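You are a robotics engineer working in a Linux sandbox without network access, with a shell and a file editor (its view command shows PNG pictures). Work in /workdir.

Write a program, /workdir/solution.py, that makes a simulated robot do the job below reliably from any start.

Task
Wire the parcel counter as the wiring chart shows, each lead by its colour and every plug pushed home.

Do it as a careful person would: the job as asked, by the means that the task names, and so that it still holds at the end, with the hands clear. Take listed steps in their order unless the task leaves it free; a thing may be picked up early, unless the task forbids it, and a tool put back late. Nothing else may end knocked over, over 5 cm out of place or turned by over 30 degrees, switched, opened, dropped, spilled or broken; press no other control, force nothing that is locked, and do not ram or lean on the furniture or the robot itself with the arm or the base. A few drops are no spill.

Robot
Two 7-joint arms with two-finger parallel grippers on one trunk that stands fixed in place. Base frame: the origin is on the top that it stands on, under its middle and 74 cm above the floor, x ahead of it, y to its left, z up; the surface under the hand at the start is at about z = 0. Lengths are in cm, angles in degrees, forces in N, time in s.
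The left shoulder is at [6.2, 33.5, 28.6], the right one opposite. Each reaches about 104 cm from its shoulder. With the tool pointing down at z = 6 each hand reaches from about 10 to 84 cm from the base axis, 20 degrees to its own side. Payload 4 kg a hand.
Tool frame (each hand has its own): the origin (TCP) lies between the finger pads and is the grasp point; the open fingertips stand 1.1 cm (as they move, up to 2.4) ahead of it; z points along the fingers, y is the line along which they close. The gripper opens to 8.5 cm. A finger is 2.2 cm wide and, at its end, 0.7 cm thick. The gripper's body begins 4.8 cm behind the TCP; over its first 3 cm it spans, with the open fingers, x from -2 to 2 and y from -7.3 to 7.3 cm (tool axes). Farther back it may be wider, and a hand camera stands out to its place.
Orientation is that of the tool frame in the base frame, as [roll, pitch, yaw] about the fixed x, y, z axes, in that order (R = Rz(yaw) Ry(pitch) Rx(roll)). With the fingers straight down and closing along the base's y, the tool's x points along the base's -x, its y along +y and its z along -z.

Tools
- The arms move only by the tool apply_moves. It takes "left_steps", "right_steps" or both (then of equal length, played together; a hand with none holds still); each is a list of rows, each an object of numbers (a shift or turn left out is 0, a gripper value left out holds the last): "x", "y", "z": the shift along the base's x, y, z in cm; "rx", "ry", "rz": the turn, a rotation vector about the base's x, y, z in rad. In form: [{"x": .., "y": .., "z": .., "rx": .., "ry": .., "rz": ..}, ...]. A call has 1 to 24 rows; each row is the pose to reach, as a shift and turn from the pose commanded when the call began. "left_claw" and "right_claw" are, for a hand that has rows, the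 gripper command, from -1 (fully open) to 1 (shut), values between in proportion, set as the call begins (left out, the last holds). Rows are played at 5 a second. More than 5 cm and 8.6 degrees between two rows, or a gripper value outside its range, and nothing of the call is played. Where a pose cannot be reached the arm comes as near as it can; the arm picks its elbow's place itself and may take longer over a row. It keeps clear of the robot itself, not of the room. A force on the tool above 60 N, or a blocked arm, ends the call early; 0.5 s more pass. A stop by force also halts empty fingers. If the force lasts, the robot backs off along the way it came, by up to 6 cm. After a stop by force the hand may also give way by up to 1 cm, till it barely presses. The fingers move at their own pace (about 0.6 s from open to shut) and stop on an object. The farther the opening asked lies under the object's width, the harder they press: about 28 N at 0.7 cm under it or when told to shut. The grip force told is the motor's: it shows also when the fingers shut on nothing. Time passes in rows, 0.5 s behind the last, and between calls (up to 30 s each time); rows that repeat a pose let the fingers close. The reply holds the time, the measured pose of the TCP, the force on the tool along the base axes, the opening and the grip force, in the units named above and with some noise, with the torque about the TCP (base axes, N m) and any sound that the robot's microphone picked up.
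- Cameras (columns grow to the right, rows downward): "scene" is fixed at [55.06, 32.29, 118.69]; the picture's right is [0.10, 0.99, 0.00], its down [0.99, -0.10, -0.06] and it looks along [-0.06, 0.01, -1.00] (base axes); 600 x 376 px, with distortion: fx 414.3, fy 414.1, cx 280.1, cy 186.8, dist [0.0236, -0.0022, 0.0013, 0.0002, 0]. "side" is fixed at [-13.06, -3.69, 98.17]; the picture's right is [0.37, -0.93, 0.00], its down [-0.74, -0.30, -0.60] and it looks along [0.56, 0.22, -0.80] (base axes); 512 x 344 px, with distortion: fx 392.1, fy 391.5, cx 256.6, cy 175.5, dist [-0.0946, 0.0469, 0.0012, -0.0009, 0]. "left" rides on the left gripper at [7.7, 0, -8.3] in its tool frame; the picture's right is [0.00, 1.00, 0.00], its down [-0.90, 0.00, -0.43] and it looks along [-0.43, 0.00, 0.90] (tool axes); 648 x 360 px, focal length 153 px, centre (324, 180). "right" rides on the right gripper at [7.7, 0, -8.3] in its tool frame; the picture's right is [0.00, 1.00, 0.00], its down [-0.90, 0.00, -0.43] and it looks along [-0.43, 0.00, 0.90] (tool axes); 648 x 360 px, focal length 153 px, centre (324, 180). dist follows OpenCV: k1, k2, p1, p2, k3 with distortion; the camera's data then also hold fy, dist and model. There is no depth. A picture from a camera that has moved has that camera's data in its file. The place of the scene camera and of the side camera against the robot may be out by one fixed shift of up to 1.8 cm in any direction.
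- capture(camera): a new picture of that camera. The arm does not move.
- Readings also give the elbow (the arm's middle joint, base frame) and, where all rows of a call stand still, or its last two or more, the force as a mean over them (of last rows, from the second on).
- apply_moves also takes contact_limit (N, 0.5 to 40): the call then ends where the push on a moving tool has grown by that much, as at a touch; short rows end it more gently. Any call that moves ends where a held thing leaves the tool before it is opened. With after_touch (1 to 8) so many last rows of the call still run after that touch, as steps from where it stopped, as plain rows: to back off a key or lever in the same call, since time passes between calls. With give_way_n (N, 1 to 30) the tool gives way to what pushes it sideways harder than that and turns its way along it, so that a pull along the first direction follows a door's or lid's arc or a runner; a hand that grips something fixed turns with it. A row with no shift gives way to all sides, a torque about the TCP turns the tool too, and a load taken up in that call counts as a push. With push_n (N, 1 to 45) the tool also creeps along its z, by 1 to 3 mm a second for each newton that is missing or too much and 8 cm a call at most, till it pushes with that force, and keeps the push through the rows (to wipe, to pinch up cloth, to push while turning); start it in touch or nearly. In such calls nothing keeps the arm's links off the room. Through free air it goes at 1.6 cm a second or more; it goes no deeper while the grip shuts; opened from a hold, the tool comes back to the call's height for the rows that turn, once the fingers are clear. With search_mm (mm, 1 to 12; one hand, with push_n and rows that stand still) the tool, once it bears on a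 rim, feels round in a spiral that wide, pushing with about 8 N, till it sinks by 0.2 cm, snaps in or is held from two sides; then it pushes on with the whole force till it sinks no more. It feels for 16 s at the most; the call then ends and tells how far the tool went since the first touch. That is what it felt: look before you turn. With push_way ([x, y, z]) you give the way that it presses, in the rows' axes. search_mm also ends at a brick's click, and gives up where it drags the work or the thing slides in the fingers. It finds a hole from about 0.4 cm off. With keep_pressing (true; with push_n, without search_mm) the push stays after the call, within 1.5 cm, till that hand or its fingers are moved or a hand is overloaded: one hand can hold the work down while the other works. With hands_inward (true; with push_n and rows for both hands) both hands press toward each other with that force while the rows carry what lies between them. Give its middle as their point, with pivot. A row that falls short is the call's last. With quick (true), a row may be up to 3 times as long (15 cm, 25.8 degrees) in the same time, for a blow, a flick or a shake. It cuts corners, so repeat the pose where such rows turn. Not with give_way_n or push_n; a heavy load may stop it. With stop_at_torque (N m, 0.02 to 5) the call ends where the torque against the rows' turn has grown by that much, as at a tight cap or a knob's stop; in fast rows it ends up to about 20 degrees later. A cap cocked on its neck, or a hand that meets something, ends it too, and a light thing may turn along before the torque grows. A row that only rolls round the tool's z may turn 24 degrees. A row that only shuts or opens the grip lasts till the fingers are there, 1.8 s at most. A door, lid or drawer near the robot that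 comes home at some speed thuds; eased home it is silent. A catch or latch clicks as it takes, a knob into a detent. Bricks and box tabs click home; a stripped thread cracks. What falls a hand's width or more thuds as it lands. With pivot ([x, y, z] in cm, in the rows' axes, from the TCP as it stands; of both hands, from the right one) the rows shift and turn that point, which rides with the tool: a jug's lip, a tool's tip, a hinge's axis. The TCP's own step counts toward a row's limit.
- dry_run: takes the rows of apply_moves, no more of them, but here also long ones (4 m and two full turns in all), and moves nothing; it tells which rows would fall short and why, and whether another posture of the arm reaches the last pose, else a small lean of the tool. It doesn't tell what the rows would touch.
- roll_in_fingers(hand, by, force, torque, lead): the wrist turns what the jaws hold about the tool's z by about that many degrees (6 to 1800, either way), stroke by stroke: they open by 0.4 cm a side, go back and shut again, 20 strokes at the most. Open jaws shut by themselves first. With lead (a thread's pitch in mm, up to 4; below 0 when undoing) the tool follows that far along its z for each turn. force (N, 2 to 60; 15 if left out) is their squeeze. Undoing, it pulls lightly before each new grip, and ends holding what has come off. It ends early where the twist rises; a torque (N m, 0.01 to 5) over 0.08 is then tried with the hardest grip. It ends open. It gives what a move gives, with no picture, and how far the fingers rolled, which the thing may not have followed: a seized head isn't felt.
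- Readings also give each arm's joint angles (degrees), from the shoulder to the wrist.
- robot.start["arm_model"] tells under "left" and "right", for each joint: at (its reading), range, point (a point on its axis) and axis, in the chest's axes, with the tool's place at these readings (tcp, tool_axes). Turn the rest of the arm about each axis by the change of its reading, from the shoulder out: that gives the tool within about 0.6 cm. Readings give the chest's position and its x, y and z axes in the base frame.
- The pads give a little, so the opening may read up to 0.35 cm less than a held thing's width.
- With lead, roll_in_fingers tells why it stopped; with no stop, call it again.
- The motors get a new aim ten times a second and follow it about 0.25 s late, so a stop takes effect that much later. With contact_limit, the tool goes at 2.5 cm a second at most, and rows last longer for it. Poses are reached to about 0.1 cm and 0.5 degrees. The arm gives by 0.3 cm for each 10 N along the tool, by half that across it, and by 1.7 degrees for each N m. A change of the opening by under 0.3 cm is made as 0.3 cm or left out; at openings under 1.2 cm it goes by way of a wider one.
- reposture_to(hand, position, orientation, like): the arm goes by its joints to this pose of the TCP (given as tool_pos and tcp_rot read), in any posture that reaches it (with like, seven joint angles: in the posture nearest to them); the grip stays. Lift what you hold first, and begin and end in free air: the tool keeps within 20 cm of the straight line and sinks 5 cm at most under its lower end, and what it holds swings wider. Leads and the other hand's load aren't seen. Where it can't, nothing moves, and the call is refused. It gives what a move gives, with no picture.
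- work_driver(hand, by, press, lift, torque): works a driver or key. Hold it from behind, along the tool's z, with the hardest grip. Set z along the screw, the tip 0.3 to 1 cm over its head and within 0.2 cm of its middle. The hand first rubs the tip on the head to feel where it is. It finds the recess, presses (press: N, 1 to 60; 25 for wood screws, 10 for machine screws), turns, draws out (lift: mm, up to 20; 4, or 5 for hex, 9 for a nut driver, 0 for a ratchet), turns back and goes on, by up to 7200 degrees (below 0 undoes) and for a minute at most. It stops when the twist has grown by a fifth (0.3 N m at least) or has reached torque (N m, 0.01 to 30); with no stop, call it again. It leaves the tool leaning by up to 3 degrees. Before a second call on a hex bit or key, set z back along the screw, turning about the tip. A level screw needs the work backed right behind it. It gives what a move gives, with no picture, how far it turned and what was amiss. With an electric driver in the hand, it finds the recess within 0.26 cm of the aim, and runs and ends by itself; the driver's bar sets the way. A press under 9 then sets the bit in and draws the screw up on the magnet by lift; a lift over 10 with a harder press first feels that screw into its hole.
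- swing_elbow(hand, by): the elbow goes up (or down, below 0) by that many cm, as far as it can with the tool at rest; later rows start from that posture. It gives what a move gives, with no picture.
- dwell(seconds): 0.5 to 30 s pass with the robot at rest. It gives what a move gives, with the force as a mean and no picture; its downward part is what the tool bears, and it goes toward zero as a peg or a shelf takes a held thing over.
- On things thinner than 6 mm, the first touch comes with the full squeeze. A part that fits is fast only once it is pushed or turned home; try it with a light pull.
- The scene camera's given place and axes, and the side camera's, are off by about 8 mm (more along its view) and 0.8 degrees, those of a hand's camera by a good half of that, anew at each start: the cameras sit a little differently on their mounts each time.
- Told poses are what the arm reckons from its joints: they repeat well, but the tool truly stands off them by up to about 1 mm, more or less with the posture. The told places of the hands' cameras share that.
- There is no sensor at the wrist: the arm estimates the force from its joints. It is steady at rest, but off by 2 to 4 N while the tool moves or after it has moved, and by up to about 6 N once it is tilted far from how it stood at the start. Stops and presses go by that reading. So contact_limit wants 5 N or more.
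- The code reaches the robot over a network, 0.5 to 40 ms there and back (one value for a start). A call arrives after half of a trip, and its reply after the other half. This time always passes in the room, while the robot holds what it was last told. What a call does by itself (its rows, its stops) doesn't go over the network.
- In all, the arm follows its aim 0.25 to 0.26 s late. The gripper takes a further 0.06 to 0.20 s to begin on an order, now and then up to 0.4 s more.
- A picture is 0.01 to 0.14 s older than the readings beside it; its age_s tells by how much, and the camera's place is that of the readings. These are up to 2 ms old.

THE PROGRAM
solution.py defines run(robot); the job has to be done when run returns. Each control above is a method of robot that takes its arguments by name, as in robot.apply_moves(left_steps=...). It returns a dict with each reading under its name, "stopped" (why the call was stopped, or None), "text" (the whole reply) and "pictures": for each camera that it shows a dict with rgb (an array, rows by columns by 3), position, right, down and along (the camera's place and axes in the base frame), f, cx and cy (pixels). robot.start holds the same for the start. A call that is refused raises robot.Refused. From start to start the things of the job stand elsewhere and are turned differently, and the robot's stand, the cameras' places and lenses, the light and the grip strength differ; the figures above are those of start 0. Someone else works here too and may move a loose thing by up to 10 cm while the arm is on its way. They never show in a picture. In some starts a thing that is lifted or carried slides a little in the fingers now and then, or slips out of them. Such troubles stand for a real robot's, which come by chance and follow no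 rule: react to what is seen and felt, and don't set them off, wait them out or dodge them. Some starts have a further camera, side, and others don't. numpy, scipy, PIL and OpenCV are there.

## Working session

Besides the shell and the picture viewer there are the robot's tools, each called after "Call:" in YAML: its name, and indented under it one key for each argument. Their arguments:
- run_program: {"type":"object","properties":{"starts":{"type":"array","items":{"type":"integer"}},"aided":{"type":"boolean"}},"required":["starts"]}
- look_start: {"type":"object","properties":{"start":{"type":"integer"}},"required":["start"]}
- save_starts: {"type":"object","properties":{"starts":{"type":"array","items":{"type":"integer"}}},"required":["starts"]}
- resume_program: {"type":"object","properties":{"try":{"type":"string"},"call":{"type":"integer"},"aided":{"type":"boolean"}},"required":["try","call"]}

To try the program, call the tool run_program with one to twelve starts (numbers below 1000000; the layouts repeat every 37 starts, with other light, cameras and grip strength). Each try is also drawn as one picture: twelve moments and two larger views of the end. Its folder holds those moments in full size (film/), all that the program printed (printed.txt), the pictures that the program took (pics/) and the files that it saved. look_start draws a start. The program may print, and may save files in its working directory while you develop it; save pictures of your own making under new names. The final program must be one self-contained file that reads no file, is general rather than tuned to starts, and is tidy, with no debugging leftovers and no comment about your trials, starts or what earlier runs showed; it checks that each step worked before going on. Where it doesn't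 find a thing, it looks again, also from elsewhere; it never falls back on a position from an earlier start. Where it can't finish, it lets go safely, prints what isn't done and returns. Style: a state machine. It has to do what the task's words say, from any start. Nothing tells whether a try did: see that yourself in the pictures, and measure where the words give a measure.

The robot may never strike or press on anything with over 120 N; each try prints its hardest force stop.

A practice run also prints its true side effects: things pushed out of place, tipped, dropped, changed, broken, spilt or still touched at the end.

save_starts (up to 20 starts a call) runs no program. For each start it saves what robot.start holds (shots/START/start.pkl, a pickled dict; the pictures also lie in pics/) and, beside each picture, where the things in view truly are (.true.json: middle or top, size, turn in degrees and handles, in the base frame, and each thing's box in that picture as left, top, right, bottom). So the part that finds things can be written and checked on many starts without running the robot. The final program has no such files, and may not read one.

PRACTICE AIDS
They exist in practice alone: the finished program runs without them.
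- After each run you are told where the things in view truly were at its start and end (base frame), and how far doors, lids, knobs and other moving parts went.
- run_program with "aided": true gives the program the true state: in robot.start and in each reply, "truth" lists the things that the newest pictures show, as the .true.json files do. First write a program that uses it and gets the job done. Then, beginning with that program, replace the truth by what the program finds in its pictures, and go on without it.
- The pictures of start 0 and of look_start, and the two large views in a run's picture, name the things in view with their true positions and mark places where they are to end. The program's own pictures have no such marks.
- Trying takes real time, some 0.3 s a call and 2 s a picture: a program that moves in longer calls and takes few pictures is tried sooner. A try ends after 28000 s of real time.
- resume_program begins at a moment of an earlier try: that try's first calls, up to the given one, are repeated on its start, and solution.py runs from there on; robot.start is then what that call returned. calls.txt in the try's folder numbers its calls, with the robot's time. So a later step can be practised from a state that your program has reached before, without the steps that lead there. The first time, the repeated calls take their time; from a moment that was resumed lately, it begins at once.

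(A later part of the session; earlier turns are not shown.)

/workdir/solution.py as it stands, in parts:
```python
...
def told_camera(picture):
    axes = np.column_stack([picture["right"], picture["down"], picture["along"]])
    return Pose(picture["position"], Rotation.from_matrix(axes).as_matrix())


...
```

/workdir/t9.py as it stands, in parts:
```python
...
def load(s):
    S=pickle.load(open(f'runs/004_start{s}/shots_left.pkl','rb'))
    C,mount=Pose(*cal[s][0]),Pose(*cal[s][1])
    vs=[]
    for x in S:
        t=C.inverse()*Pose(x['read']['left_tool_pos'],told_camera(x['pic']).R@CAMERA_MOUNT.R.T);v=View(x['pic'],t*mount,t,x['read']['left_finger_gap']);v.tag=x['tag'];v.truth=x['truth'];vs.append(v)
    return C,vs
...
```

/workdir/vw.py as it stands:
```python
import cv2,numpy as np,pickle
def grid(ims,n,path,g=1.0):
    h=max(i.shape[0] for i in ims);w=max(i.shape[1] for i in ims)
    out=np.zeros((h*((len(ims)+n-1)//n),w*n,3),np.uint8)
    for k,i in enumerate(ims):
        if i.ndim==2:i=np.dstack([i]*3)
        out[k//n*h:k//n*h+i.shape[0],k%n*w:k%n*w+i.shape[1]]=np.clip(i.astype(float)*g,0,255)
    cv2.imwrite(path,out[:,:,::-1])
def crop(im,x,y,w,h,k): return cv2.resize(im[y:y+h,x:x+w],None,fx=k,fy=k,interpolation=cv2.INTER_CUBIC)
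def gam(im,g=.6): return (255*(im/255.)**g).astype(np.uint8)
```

Call:
run_program:
  starts: [3000,3003,3006,3009,3012,3015,3018,3021,3024,3027,3030,3033]

```text
start 3000: the program ran to its end; ended at 458 s after 355 calls; force stops 0; side effects: none; picture: runs/033_start3000/film.png
truly, at the start (base frame, cm): yellow lead middle [67.3, 67.7, 0.3]; yellow plug middle [76.3, 61.8, 0.6], turned -138.0 degrees; yellow plug middle [72.2, 58.1, 0.6], turned -138.0 degrees; red lead middle [57.5, 52.0, 0.3]; red plug middle [67.4, 47.7, 0.7], turned -128.0 degrees; red plug middle [63.9, 43.3, 0.7], turned -128.0 degrees; green lead middle [40.0, 36.0, 0.3]; green plug middle [50.6, 34.0, 0.6], turned -116.0 degrees; green plug middle [48.2, 28.9, 0.6], turned -116.0 degrees; blue lead middle [28.7, 22.6, 0.3]; blue plug middle [40.0, 20.1, 0.7], turned -114.0 degrees; blue plug middle [37.7, 15.0, 0.7], turned -114.0 degrees; orange lead middle [20.2, 26.7, 0.3]; orange plug middle [29.5, 20.8, 0.7], turned -137.0 degrees; orange plug middle [25.4, 17.0, 0.7], turned -137.0 degrees
truly, at the end (base frame, cm): yellow lead middle [64.1, 49.0, 1.4]; yellow plug middle [79.3, 50.8, 3.0], turned -135.0 degrees; yellow plug middle [62.9, 34.4, 3.0], turned -135.0 degrees; red lead middle [59.2, 44.6, 1.2]; red plug middle [73.2, 44.6, 3.0], turned -135.0 degrees; red plug middle [59.2, 30.7, 3.0], turned -135.0 degrees; green lead middle [56.0, 41.6, 1.4]; green plug middle [69.2, 40.7, 3.0], turned -135.0 degrees; green plug middle [55.6, 27.1, 3.0], turned -135.0 degrees; blue lead middle [40.9, 28.0, 1.4]; blue plug middle [52.0, 23.2, 3.0], turned -135.0 degrees; blue plug middle [45.3, 16.5, 3.0], turned -135.0 degrees; orange lead middle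 [29.5, 15.6, 1.3]; orange plug middle [40.8, 12.0, 3.0], turned -135.0 degrees; orange plug middle [33.5, 4.7, 3.0], turned -135.0 degrees
grip_plug: stopped in row 9 (left hand): the force on the tool changed by as much as was asked; the commanded pose now lies on the row's line, as far along as the tool got
Every plug is home.

start 3003: the program ran to its end; ended at 317 s after 293 calls; force stops 0; side effects: none; picture: runs/033_start3003/film.png
truly, at the start (base frame, cm): yellow lead middle [58.4, 62.0, 0.3]; yellow plug middle [68.5, 58.1, 0.6], turned -126.0 degrees; yellow plug middle [65.3, 53.6, 0.6], turned -126.0 degrees; red lead middle [46.0, 45.7, 0.3]; red plug middle [56.8, 46.8, 0.7], turned -99.0 degrees; red plug middle [56.0, 41.3, 0.7], turned -100.0 degrees; green lead middle [45.9, 36.8, 0.4]; green plug middle [55.9, 32.7, 0.6], turned -128.0 degrees; green plug middle [52.6, 28.2, 0.6], turned -127.0 degrees; blue lead middle [32.1, 28.1, 0.3]; blue plug middle [37.9, 18.8, 0.7], turned -163.0 degrees; blue plug middle [32.5, 17.2, 0.7], turned -163.0 degrees; orange lead middle [19.3, 10.2, 0.3]; orange plug middle [28.7, 4.4, 0.7], turned -137.0 degrees; orange plug middle [24.6, 0.5, 0.7], turned -137.0 degrees
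truly, at the end (base frame, cm): yellow lead middle [60.7, 45.6, 1.5]; yellow plug middle [75.8, 47.3, 3.0], turned -135.0 degrees; yellow plug middle [59.4, 30.9, 3.0], turned -135.0 degrees; red lead middle [55.6, 41.0, 1.2]; red plug middle [69.6, 41.1, 3.0], turned -135.0 degrees; red plug middle [55.7, 27.2, 3.0], turned -135.0 degrees; green lead middle [51.8, 37.3, 1.4]; green plug middle [65.7, 37.2, 3.0], turned -135.0 degrees; green plug middle [52.0, 23.5, 3.0], turned -135.0 degrees; blue lead middle [37.8, 24.0, 1.3]; blue plug middle [48.5, 19.7, 3.0], turned -135.0 degrees; blue plug middle [41.8, 13.0, 3.0], turned -135.0 degrees; orange lead middle [26.3, 12.5, 1.3]; orange plug middle [37.2, 8.4, 3.0], turned -135.0 degrees; orange plug middle [29.9, 1.2, 3.0], turned -135.0 degrees
Every plug is home.

start 3006: the program ran to its end; ended at 322 s after 285 calls; force stops 0; side effects: none; picture: runs/033_start3006/film.png
truly, at the start (base frame, cm): yellow lead middle [65.4, 55.3, 0.6]; yellow plug middle [76.6, 53.0, 0.6], turned -114.0 degrees; yellow plug middle [74.3, 47.9, 0.6], turned -114.0 degrees; red lead middle [61.1, 56.1, 0.3]; red plug middle [67.8, 47.5, 0.7], turned -157.0 degrees; red plug middle [62.6, 45.4, 0.7], turned -157.0 degrees; green lead middle [54.4, 50.9, 0.4]; green plug middle [59.0, 41.1, 0.6], turned -170.0 degrees; green plug middle [53.5, 40.1, 0.6], turned -169.0 degrees; blue lead middle [33.2, 32.3, 0.4]; blue plug middle [43.5, 28.7, 0.7], turned -121.0 degrees; blue plug middle [40.6, 24.1, 0.7], turned -125.0 degrees; orange lead middle [30.7, 25.0, 0.3]; orange plug middle [38.2, 17.0, 0.7], turned -151.0 degrees; orange plug middle [33.2, 14.3, 0.7], turned -152.0 degrees
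truly, at the end (base frame, cm): yellow lead middle [64.1, 49.7, 1.7]; yellow plug middle [79.3, 50.8, 3.1], turned -135.0 degrees; yellow plug middle [62.9, 34.4, 3.0], turned -135.0 degrees; red lead middle [59.1, 44.6, 1.3]; red plug middle [73.2, 44.6, 3.0], turned -135.0 degrees; red plug middle [59.2, 30.7, 3.0], turned -135.0 degrees; green lead middle [55.3, 40.9, 1.4]; green plug middle [69.2, 40.7, 3.0], turned -135.0 degrees; green plug middle [55.6, 27.1, 3.0], turned -135.0 degrees; blue lead middle [40.9, 27.1, 1.2]; blue plug middle [52.0, 23.2, 3.0], turned -135.0 degrees; blue plug middle [45.3, 16.5, 2.9], turned -135.0 degrees; orange lead middle [29.4, 15.6, 1.3]; orange plug middle [40.8, 12.0, 3.0], turned -135.0 degrees; orange plug middle [33.5, 4.7, 3.0], turned -135.0 degrees
No snap at scale DATA.
Every plug is home.

start 3009: the program ran to its end; ended at 342 s after 320 calls; force stops 0; side effects: none; picture: runs/033_start3009/film.png
truly, at the start (base frame, cm): yellow lead middle [62.5, 62.2, 0.3]; yellow plug middle [72.2, 57.3, 0.6], turned -132.0 degrees; yellow plug middle [68.4, 53.1, 0.6], turned -132.0 degrees; red lead middle [50.1, 55.5, 0.3]; red plug middle [58.4, 48.5, 0.7], turned -145.0 degrees; red plug middle [53.7, 45.3, 0.7], turned -145.0 degrees; green lead middle [48.9, 41.5, 0.3]; green plug middle [60.3, 40.0, 0.6], turned -112.0 degrees; green plug middle [58.2, 34.8, 0.6], turned -112.0 degrees; blue lead middle [34.9, 37.8, 0.3]; blue plug middle [43.8, 31.3, 0.7], turned -140.0 degrees; blue plug middle [39.5, 27.8, 0.7], turned -140.0 degrees; orange lead middle [22.8, 24.8, 0.3]; orange plug middle [32.0, 18.8, 0.7], turned -138.0 degrees; orange plug middle [27.9, 15.1, 0.7],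 turned -138.0 degrees
truly, at the end (base frame, cm): yellow lead middle [64.5, 49.4, 1.4]; yellow plug middle [79.3, 50.8, 3.0], turned -135.0 degrees; yellow plug middle [62.9, 34.4, 3.0], turned -135.0 degrees; red lead middle [59.3, 44.7, 1.4]; red plug middle [73.2, 44.6, 3.0], turned -135.0 degrees; red plug middle [59.2, 30.7, 3.0], turned -135.0 degrees; green lead middle [54.8, 41.1, 1.3]; green plug middle [69.2, 40.7, 3.0], turned -135.0 degrees; green plug middle [55.6, 27.1, 3.0], turned -135.0 degrees; blue lead middle [41.0, 27.1, 1.3]; blue plug middle [52.0, 23.2, 3.0], turned -135.0 degrees; blue plug middle [45.3, 16.5, 3.0], turned -135.0 degrees; orange lead middle [29.4, 15.6, 1.3]; orange plug middle [40.8, 12.0, 3.0], turned -135.0 degrees; orange plug middle [33.5, 4.7, 3.0], turned -135.0 degrees
Every plug is home.

start 3012: the program ran to its end; ended at 385 s after 348 calls; force stops 0; side effects: none; picture: runs/033_start3012/film.png
truly, at the start (base frame, cm): yellow lead middle [18.7, 34.2, 0.3]; yellow plug middle [29.5, 33.5, 0.6], turned -109.0 degrees; yellow plug middle [27.7, 28.2, 0.6], turned -109.0 degrees; red lead middle [25.2, 18.3, 0.3]; red plug middle [35.8, 20.9, 0.7], turned -91.0 degrees; red plug middle [35.6, 15.3, 0.7], turned -91.0 degrees; green lead middle [25.9, 2.1, 0.4]; green plug middle [32.8, 10.4, 0.6], turned -52.0 degrees; green plug middle [36.3, 6.0, 0.6], turned -55.0 degrees; blue lead middle [25.6, -9.2, 0.3]; blue plug middle [35.1, -4.6, 0.7], turned -83.0 degrees; blue plug middle [36.9, -10.1, 0.7], turned -80.0 degrees; orange lead middle [26.8, -28.4, 0.3]; orange plug middle [37.2, -32.0, 0.7], turned -124.0 degrees; orange plug middle [34.0, -36.7, 0.7], turned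 -124.0 degrees
truly, at the end (base frame, cm): yellow lead middle [30.6, 20.3, 1.5]; yellow plug middle [40.1, 32.0, 3.0], turned -90.0 degrees; yellow plug middle [40.1, 8.8, 3.1], turned -91.0 degrees; red lead middle [30.3, 13.6, 1.2]; red plug middle [40.2, 23.3, 3.0], turned -90.0 degrees; red plug middle [40.2, 3.6, 3.0], turned -90.0 degrees; green lead middle [30.9, 5.8, 1.3]; green plug middle [40.1, 17.7, 3.0], turned -90.0 degrees; green plug middle [40.2, -1.6, 3.0], turned -90.0 degrees; blue lead middle [30.0, -10.5, 1.2]; blue plug middle [40.3, -6.8, 2.9], turned -90.0 degrees; blue plug middle [40.3, -16.3, 3.0], turned -90.0 degrees; orange lead middle [29.8, -27.6, 1.3]; orange plug middle [40.3, -22.7, 3.0], turned -90.0 degrees; orange plug middle [40.4, -33.0, 3.0], turned -90.0 degrees
Every plug is home.

start 3015: the program ran to its end; ended at 400 s after 350 calls; force stops 0; side effects: none; picture: runs/033_start3015/film.png
truly, at the start (base frame, cm): yellow lead middle [54.5, 51.6, 0.4]; yellow plug middle [59.8, 42.1, 0.6], turned -166.0 degrees; yellow plug middle [54.4, 40.7, 0.6], turned -166.0 degrees; red lead middle [51.5, 43.0, 0.3]; red plug middle [59.2, 35.3, 0.7], turned -150.0 degrees; red plug middle [54.3, 32.5, 0.7], turned -150.0 degrees; green lead middle [35.2, 31.0, 0.3]; green plug middle [45.4, 27.3, 0.6], turned -125.0 degrees; green plug middle [42.2, 22.7, 0.6], turned -125.0 degrees; blue lead middle [16.5, 14.3, 0.3]; blue plug middle [27.4, 15.0, 0.7], turned -101.0 degrees; blue plug middle [26.4, 9.5, 0.7], turned -101.0 degrees; orange lead middle [9.2, 12.4, 0.4]; orange plug middle [15.6, 3.4, 0.7], turned -160.0 degrees; orange plug middle [10.4, 1.5, 0.7], turned -160.0 degrees
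truly, at the end (base frame, cm): yellow lead middle [50.1, 35.0, 1.4]; yellow plug middle [65.2, 36.7, 3.0], turned -135.0 degrees; yellow plug middle [48.8, 20.3, 3.0], turned -135.0 degrees; red lead middle [45.0, 30.6, 1.3]; red plug middle [59.0, 30.5, 3.0], turned -135.0 degrees; red plug middle [45.1, 16.6, 3.0], turned -135.0 degrees; green lead middle [41.2, 26.7, 1.2]; green plug middle [55.1, 26.6, 3.0], turned -135.0 degrees; green plug middle [41.4, 12.9, 3.0], turned -135.0 degrees; blue lead middle [26.8, 13.0, 1.3]; blue plug middle [37.9, 9.1, 3.0], turned -135.0 degrees; blue plug middle [31.2, 2.4, 3.0], turned -135.0 degrees; orange lead middle [15.3, 1.5, 1.3]; orange plug middle [26.6, -2.2, 3.0], turned -135.0 degrees; orange plug middle [19.3, -9.4, 3.0], turned -135.0 degrees
Every plug is home.

start 3018: the program ran to its end; ended at 427 s after 321 calls; force stops 0; side effects: none; picture: runs/033_start3018/film.png
truly, at the start (base frame, cm): yellow lead middle [53.8, 61.0, 0.4]; yellow plug middle [63.0, 56.3, 0.6], turned -131.0 degrees; yellow plug middle [60.3, 51.9, 0.6], turned -133.0 degrees; red lead middle [49.0, 50.6, 0.3]; red plug middle [56.5, 42.8, 0.7], turned -152.0 degrees; red plug middle [51.6, 40.0, 0.7], turned -152.0 degrees; green lead middle [39.2, 38.9, 0.3]; green plug middle [49.2, 34.6, 0.6], turned -128.0 degrees; green plug middle [45.7, 30.2, 0.6], turned -128.0 degrees; blue lead middle [25.9, 22.5, 0.3]; blue plug middle [33.9, 15.0, 0.7], turned -148.0 degrees; blue plug middle [29.2, 12.0, 0.7], turned -148.0 degrees; orange lead middle [14.1, 14.0, 0.3]; orange plug middle [21.1, 5.5, 0.7], turned -156.0 degrees; orange plug middle [15.9, 3.2, 0.7], turned -156.0 degrees
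truly, at the end (base frame, cm): yellow lead middle [57.2, 42.1, 1.4]; yellow plug middle [72.2, 43.7, 3.0], turned -135.0 degrees; yellow plug middle [55.8, 27.3, 3.0], turned -135.0 degrees; red lead middle [52.2, 37.7, 1.3]; red plug middle [66.1, 37.6, 3.0], turned -135.0 degrees; red plug middle [52.2, 23.6, 3.0], turned -135.0 degrees; green lead middle [48.1, 33.7, 1.3]; green plug middle [62.1, 33.6, 3.0], turned -135.0 degrees; green plug middle [48.5, 20.0, 3.0], turned -135.0 degrees; blue lead middle [34.3, 20.5, 1.3]; blue plug middle [44.9, 16.2, 3.0], turned -135.0 degrees; blue plug middle [38.2, 9.5, 3.0], turned -135.0 degrees; orange lead middle [22.7, 8.9, 1.3]; orange plug middle [33.7, 4.9, 3.0], turned -135.0 degrees; orange plug middle [26.4, -2.4, 3.0], turned -135.0 degrees
Every plug is home.

start 3021: the program ran to its end; ended at 388 s after 342 calls; force stops 0; side effects: none; picture: runs/033_start3021/film.png
truly, at the start (base frame, cm): yellow lead middle [57.1, 53.5, 0.4]; yellow plug middle [67.8, 53.7, 0.6], turned -106.0 degrees; yellow plug middle [66.5, 47.9, 0.7], turned -104.0 degrees; red lead middle [55.3, 52.0, 0.4]; red plug middle [62.3, 43.7, 0.7], turned -156.0 degrees; red plug middle [57.1, 41.4, 0.7], turned -155.0 degrees; green lead middle [44.5, 38.9, 0.3]; green plug middle [53.1, 32.3, 0.6], turned -142.0 degrees; green plug middle [48.7, 28.9, 0.6], turned -142.0 degrees; blue lead middle [29.5, 30.0, 0.3]; blue plug middle [35.7, 20.9, 0.7], turned -160.0 degrees; blue plug middle [30.5, 19.0, 0.7], turned -160.0 degrees; orange lead middle [21.7, 19.0, 0.3]; orange plug middle [27.9, 9.9, 0.7], turned -161.0 degrees; orange plug middle [22.6, 8.0, 0.7], turned -161.0 degrees
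truly, at the end (base frame, cm): yellow lead middle [61.4, 46.0, 1.2]; yellow plug middle [75.8, 47.3, 3.0], turned -135.0 degrees; yellow plug middle [59.4, 30.9, 3.0], turned -135.0 degrees; red lead middle [56.5, 41.0, 1.5]; red plug middle [69.6, 41.1, 3.0], turned -135.0 degrees; red plug middle [55.7, 27.2, 3.0], turned -135.0 degrees; green lead middle [51.2, 36.7, 1.3]; green plug middle [65.7, 37.2, 3.0], turned -135.0 degrees; green plug middle [52.0, 23.5, 3.0], turned -135.0 degrees; blue lead middle [37.7, 23.9, 1.3]; blue plug middle [48.5, 19.7, 3.0], turned -135.0 degrees; blue plug middle [41.7, 13.0, 3.0], turned -135.0 degrees; orange lead middle [25.9, 12.1, 1.3]; orange plug middle [37.2, 8.4, 3.0], turned -135.0 degrees; orange plug middle [29.9, 1.2, 3.0], turned -135.0 degrees
Every plug is home.

start 3024: the program ran to its end; ended at 299 s after 280 calls; force stops 0; side effects: none; picture: runs/033_start3024/film.png
truly, at the start (base frame, cm): yellow lead middle [68.0, 63.9, 0.3]; yellow plug middle [75.4, 56.0, 0.6], turned -152.0 degrees; yellow plug middle [70.5, 53.3, 0.6], turned -152.0 degrees; red lead middle [55.2, 55.4, 0.3]; red plug middle [65.2, 51.3, 0.7], turned -126.0 degrees; red plug middle [62.0, 46.7, 0.7], turned -128.0 degrees; green lead middle [47.6, 44.9, 0.3]; green plug middle [58.2, 42.0, 0.6], turned -118.0 degrees; green plug middle [55.2, 37.3, 0.6], turned -122.0 degrees; blue lead middle [41.7, 33.7, 0.3]; blue plug middle [51.2, 28.2, 0.7], turned -134.0 degrees; blue plug middle [47.3, 24.2, 0.7], turned -134.0 degrees; orange lead middle [22.5, 16.2, 0.3]; orange plug middle [31.4, 9.7, 0.7], turned -141.0 degrees; orange plug middle [27.0, 6.2, 0.7], turned -141.0 degrees
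truly, at the end (base frame, cm): yellow lead middle [64.3, 49.2, 1.4]; yellow plug middle [79.3, 50.8, 3.0], turned -135.0 degrees; yellow plug middle [62.9, 34.4, 3.0], turned -135.0 degrees; red lead middle [59.1, 44.6, 1.3]; red plug middle [73.2, 44.6, 3.0], turned -135.0 degrees; red plug middle [59.2, 30.7, 3.0], turned -135.0 degrees; green lead middle [55.3, 40.8, 1.3]; green plug middle [69.2, 40.7, 3.0], turned -135.0 degrees; green plug middle [55.6, 27.1, 3.0], turned -135.0 degrees; blue lead middle [41.0, 27.2, 1.3]; blue plug middle [52.0, 23.2, 3.0], turned -135.0 degrees; blue plug middle [45.3, 16.5, 3.0], turned -135.0 degrees; orange lead middle [29.8, 16.0, 1.3]; orange plug middle [40.8, 12.0, 3.0], turned -135.0 degrees; orange plug middle [33.5, 4.7, 3.0], turned -135.0 degrees
Every plug is home.

start 3027: the program ran to its end; ended at 399 s after 352 calls; force stops 0; side effects: none; picture: runs/033_start3027/film.png
truly, at the start (base frame, cm): yellow lead middle [66.4, 68.8, 0.3]; yellow plug middle [71.2, 59.1, 0.6], turned -169.0 degrees; yellow plug middle [65.7, 58.0, 0.6], turned -169.0 degrees; red lead middle [51.3, 52.2, 0.3]; red plug middle [61.1, 47.6, 0.7], turned -130.0 degrees; red plug middle [57.6, 43.3, 0.7], turned -130.0 degrees; green lead middle [44.2, 41.3, 0.3]; green plug middle [50.4, 32.5, 0.6], turned -160.0 degrees; green plug middle [45.2, 30.5, 0.6], turned -160.0 degrees; blue lead middle [31.5, 27.8, 0.3]; blue plug middle [40.5, 21.9, 0.7], turned -133.0 degrees; blue plug middle [36.7, 17.8, 0.7], turned -133.0 degrees; orange lead middle [18.5, 26.7, 0.3]; orange plug middle [28.3, 21.7, 0.7], turned -132.0 degrees; orange plug middle [24.5, 17.5, 0.7], turned -132.0 degrees
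truly, at the end (base frame, cm): yellow lead middle [64.1, 49.1, 1.4]; yellow plug middle [79.3, 50.8, 3.0], turned -135.0 degrees; yellow plug middle [62.9, 34.4, 3.0], turned -135.0 degrees; red lead middle [59.3, 44.7, 1.2]; red plug middle [73.2, 44.6, 3.0], turned -135.0 degrees; red plug middle [59.2, 30.7, 3.0], turned -135.0 degrees; green lead middle [55.5, 41.1, 1.3]; green plug middle [69.2, 40.7, 3.0], turned -135.0 degrees; green plug middle [55.5, 27.1, 3.0], turned -135.0 degrees; blue lead middle [44.2, 28.9, 1.3]; blue plug middle [52.0, 23.3, 3.0], turned -135.0 degrees; blue plug middle [45.3, 16.5, 3.0], turned -135.0 degrees; orange lead middle [29.4, 15.6, 1.3]; orange plug middle [40.8, 12.0, 3.0], turned -135.0 degrees; orange plug middle [33.5, 4.7, 3.0], turned -135.0 degrees
Every plug is home.

start 3030: the program ran to its end; ended at 330 s after 293 calls; force stops 0; side effects: none; picture: runs/033_start3030/film.png
truly, at the start (base frame, cm): yellow lead middle [66.8, 70.5, 0.3]; yellow plug middle [73.3, 61.8, 0.6], turned -158.0 degrees; yellow plug middle [68.1, 59.8, 0.6], turned -158.0 degrees; red lead middle [50.6, 55.5, 0.3]; red plug middle [58.8, 48.4, 0.7], turned -146.0 degrees; red plug middle [54.2, 45.3, 0.7], turned -146.0 degrees; green lead middle [45.8, 45.1, 0.3]; green plug middle [53.3, 36.6, 0.6], turned -164.0 degrees; green plug middle [47.9, 35.1, 0.6], turned -164.0 degrees; blue lead middle [32.3, 24.9, 0.3]; blue plug middle [40.4, 17.5, 0.7], turned -147.0 degrees; blue plug middle [35.7, 14.5, 0.7], turned -147.0 degrees; orange lead middle [18.7, 18.9, 0.3]; orange plug middle [27.6, 12.5, 0.7], turned -140.0 degrees; orange plug middle [23.3, 8.9, 0.7], turned -140.0 degrees
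truly, at the end (base frame, cm): yellow lead middle [64.2, 49.0, 1.3]; yellow plug middle [79.3, 50.8, 3.0], turned -135.0 degrees; yellow plug middle [62.9, 34.4, 3.0], turned -135.0 degrees; red lead middle [60.1, 45.5, 1.3]; red plug middle [73.2, 44.6, 3.0], turned -135.0 degrees; red plug middle [59.2, 30.7, 3.0], turned -135.0 degrees; green lead middle [54.7, 40.2, 1.3]; green plug middle [69.2, 40.7, 3.0], turned -135.0 degrees; green plug middle [55.6, 27.1, 3.0], turned -135.0 degrees; blue lead middle [41.4, 27.6, 1.3]; blue plug middle [52.0, 23.2, 3.0], turned -135.0 degrees; blue plug middle [45.3, 16.5, 3.0], turned -135.0 degrees; orange lead middle [29.8, 16.0, 1.3]; orange plug middle [40.8, 12.0, 3.0], turned -135.0 degrees; orange plug middle [33.5, 4.7, 3.0], turned -135.0 degrees
Every plug is home.

start 3033: the program ran to its end; ended at 522 s after 465 calls; force stops 0; side effects: none; picture: runs/033_start3033/film.png
truly, at the start (base frame, cm): yellow lead middle [26.5, 27.0, 0.4]; yellow plug middle [33.2, 35.7, 0.6], turned -53.0 degrees; yellow plug middle [36.5, 31.2, 0.6], turned -56.0 degrees; red lead middle [26.0, 21.5, 0.3]; red plug middle [36.3, 25.3, 0.7], turned -83.0 degrees; red plug middle [36.6, 19.8, 0.7], turned -84.0 degrees; green lead middle [23.3, 4.0, 0.3]; green plug middle [33.7, 7.1, 0.6], turned -88.0 degrees; green plug middle [33.8, 1.5, 0.6], turned -88.0 degrees; blue lead middle [24.8, -22.1, 0.3]; blue plug middle [33.7, -15.6, 0.7], turned -69.0 degrees; blue plug middle [35.7, -20.9, 0.7], turned -69.0 degrees; orange lead middle [22.1, -35.2, 0.3]; orange plug middle [30.7, -28.3, 0.7], turned -66.0 degrees; orange plug middle [33.0, -33.4, 0.7], turned -66.0 degrees
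truly, at the end (base frame, cm): yellow lead middle [32.1, 21.6, 2.1]; yellow plug middle [40.1, 32.0, 2.9], turned -90.0 degrees; yellow plug middle [40.1, 8.9, 3.0], turned -93.0 degrees; red lead middle [30.9, 12.7, 1.6]; red plug middle [40.2, 23.3, 3.0], turned -90.0 degrees; red plug middle [40.2, 3.6, 3.0], turned -90.0 degrees; green lead middle [30.2, 7.3, 1.2]; green plug middle [40.1, 17.7, 2.9], turned -89.0 degrees; green plug middle [40.1, -1.6, 3.0], turned -90.0 degrees; blue lead middle [29.8, -11.3, 1.3]; blue plug middle [40.4, -6.8, 3.0], turned -90.0 degrees; blue plug middle [40.4, -16.3, 3.0], turned -90.0 degrees; orange lead middle [29.8, -28.1, 1.3]; orange plug middle [40.4, -22.7, 3.0], turned -90.0 degrees; orange plug middle [40.4, -33.0, 3.0], turned -90.0 degrees
The plug of terminal SCALE is not home.
carry_plug: stopped in row 6 (left hand): the held thing left the tool; the commanded pose is now the measured one
No snap at scale DATA.
The plug of scale DATA is not home.
Every plug is home.
```

```bash
cd /workdir && cp solution.py final_b.py && python3 - <<'E'
import glob,os,cv2,json,numpy as np
from vw import *
P=sorted(glob.glob('runs/033_start3033/pics/*.png'),key=lambda p:int(os.path.basename(p).split('_')[0]))
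out=[]
for p in P:
    j=json.load(open(p[:-4]+'.json'));c=j.get('position') or j.get('camera',{}).get('position')
    if c and abs(c[1]-8.8)<1 and 15<c[2]<21 and c[0]>26: out.append((p,np.round(c,1)))
print(out[-6:])
ims=[]
for p,_ in out[-4:]:
    im=np.ascontiguousarray(gam(crop(cv2.imread(p)[:,:,::-1],224,130,200,130,3),.75));cv2.putText(im,os.path.basename(p),(3,12),0,.45,(255,255,255));ims.append(im)
grid(ims,2,'v/a.png')
E
```

```text
[('runs/033_start3033/pics/288_left.png', array([30.9,  8.8, 17.6])), ('runs/033_start3033/pics/291_left.png', array([28.4,  8.9, 16.1])), ('runs/033_start3033/pics/324_left.png', array([28.2,  8. , 16.2])), ('runs/033_start3033/pics/389_left.png', array([31. ,  8.9, 18.2])), ('runs/033_start3033/pics/482_left.png', array([30.8,  8.8, 17.6])), ('runs/033_start3033/pics/485_left.png', array([28.3,  8.8, 16.1]))]
```

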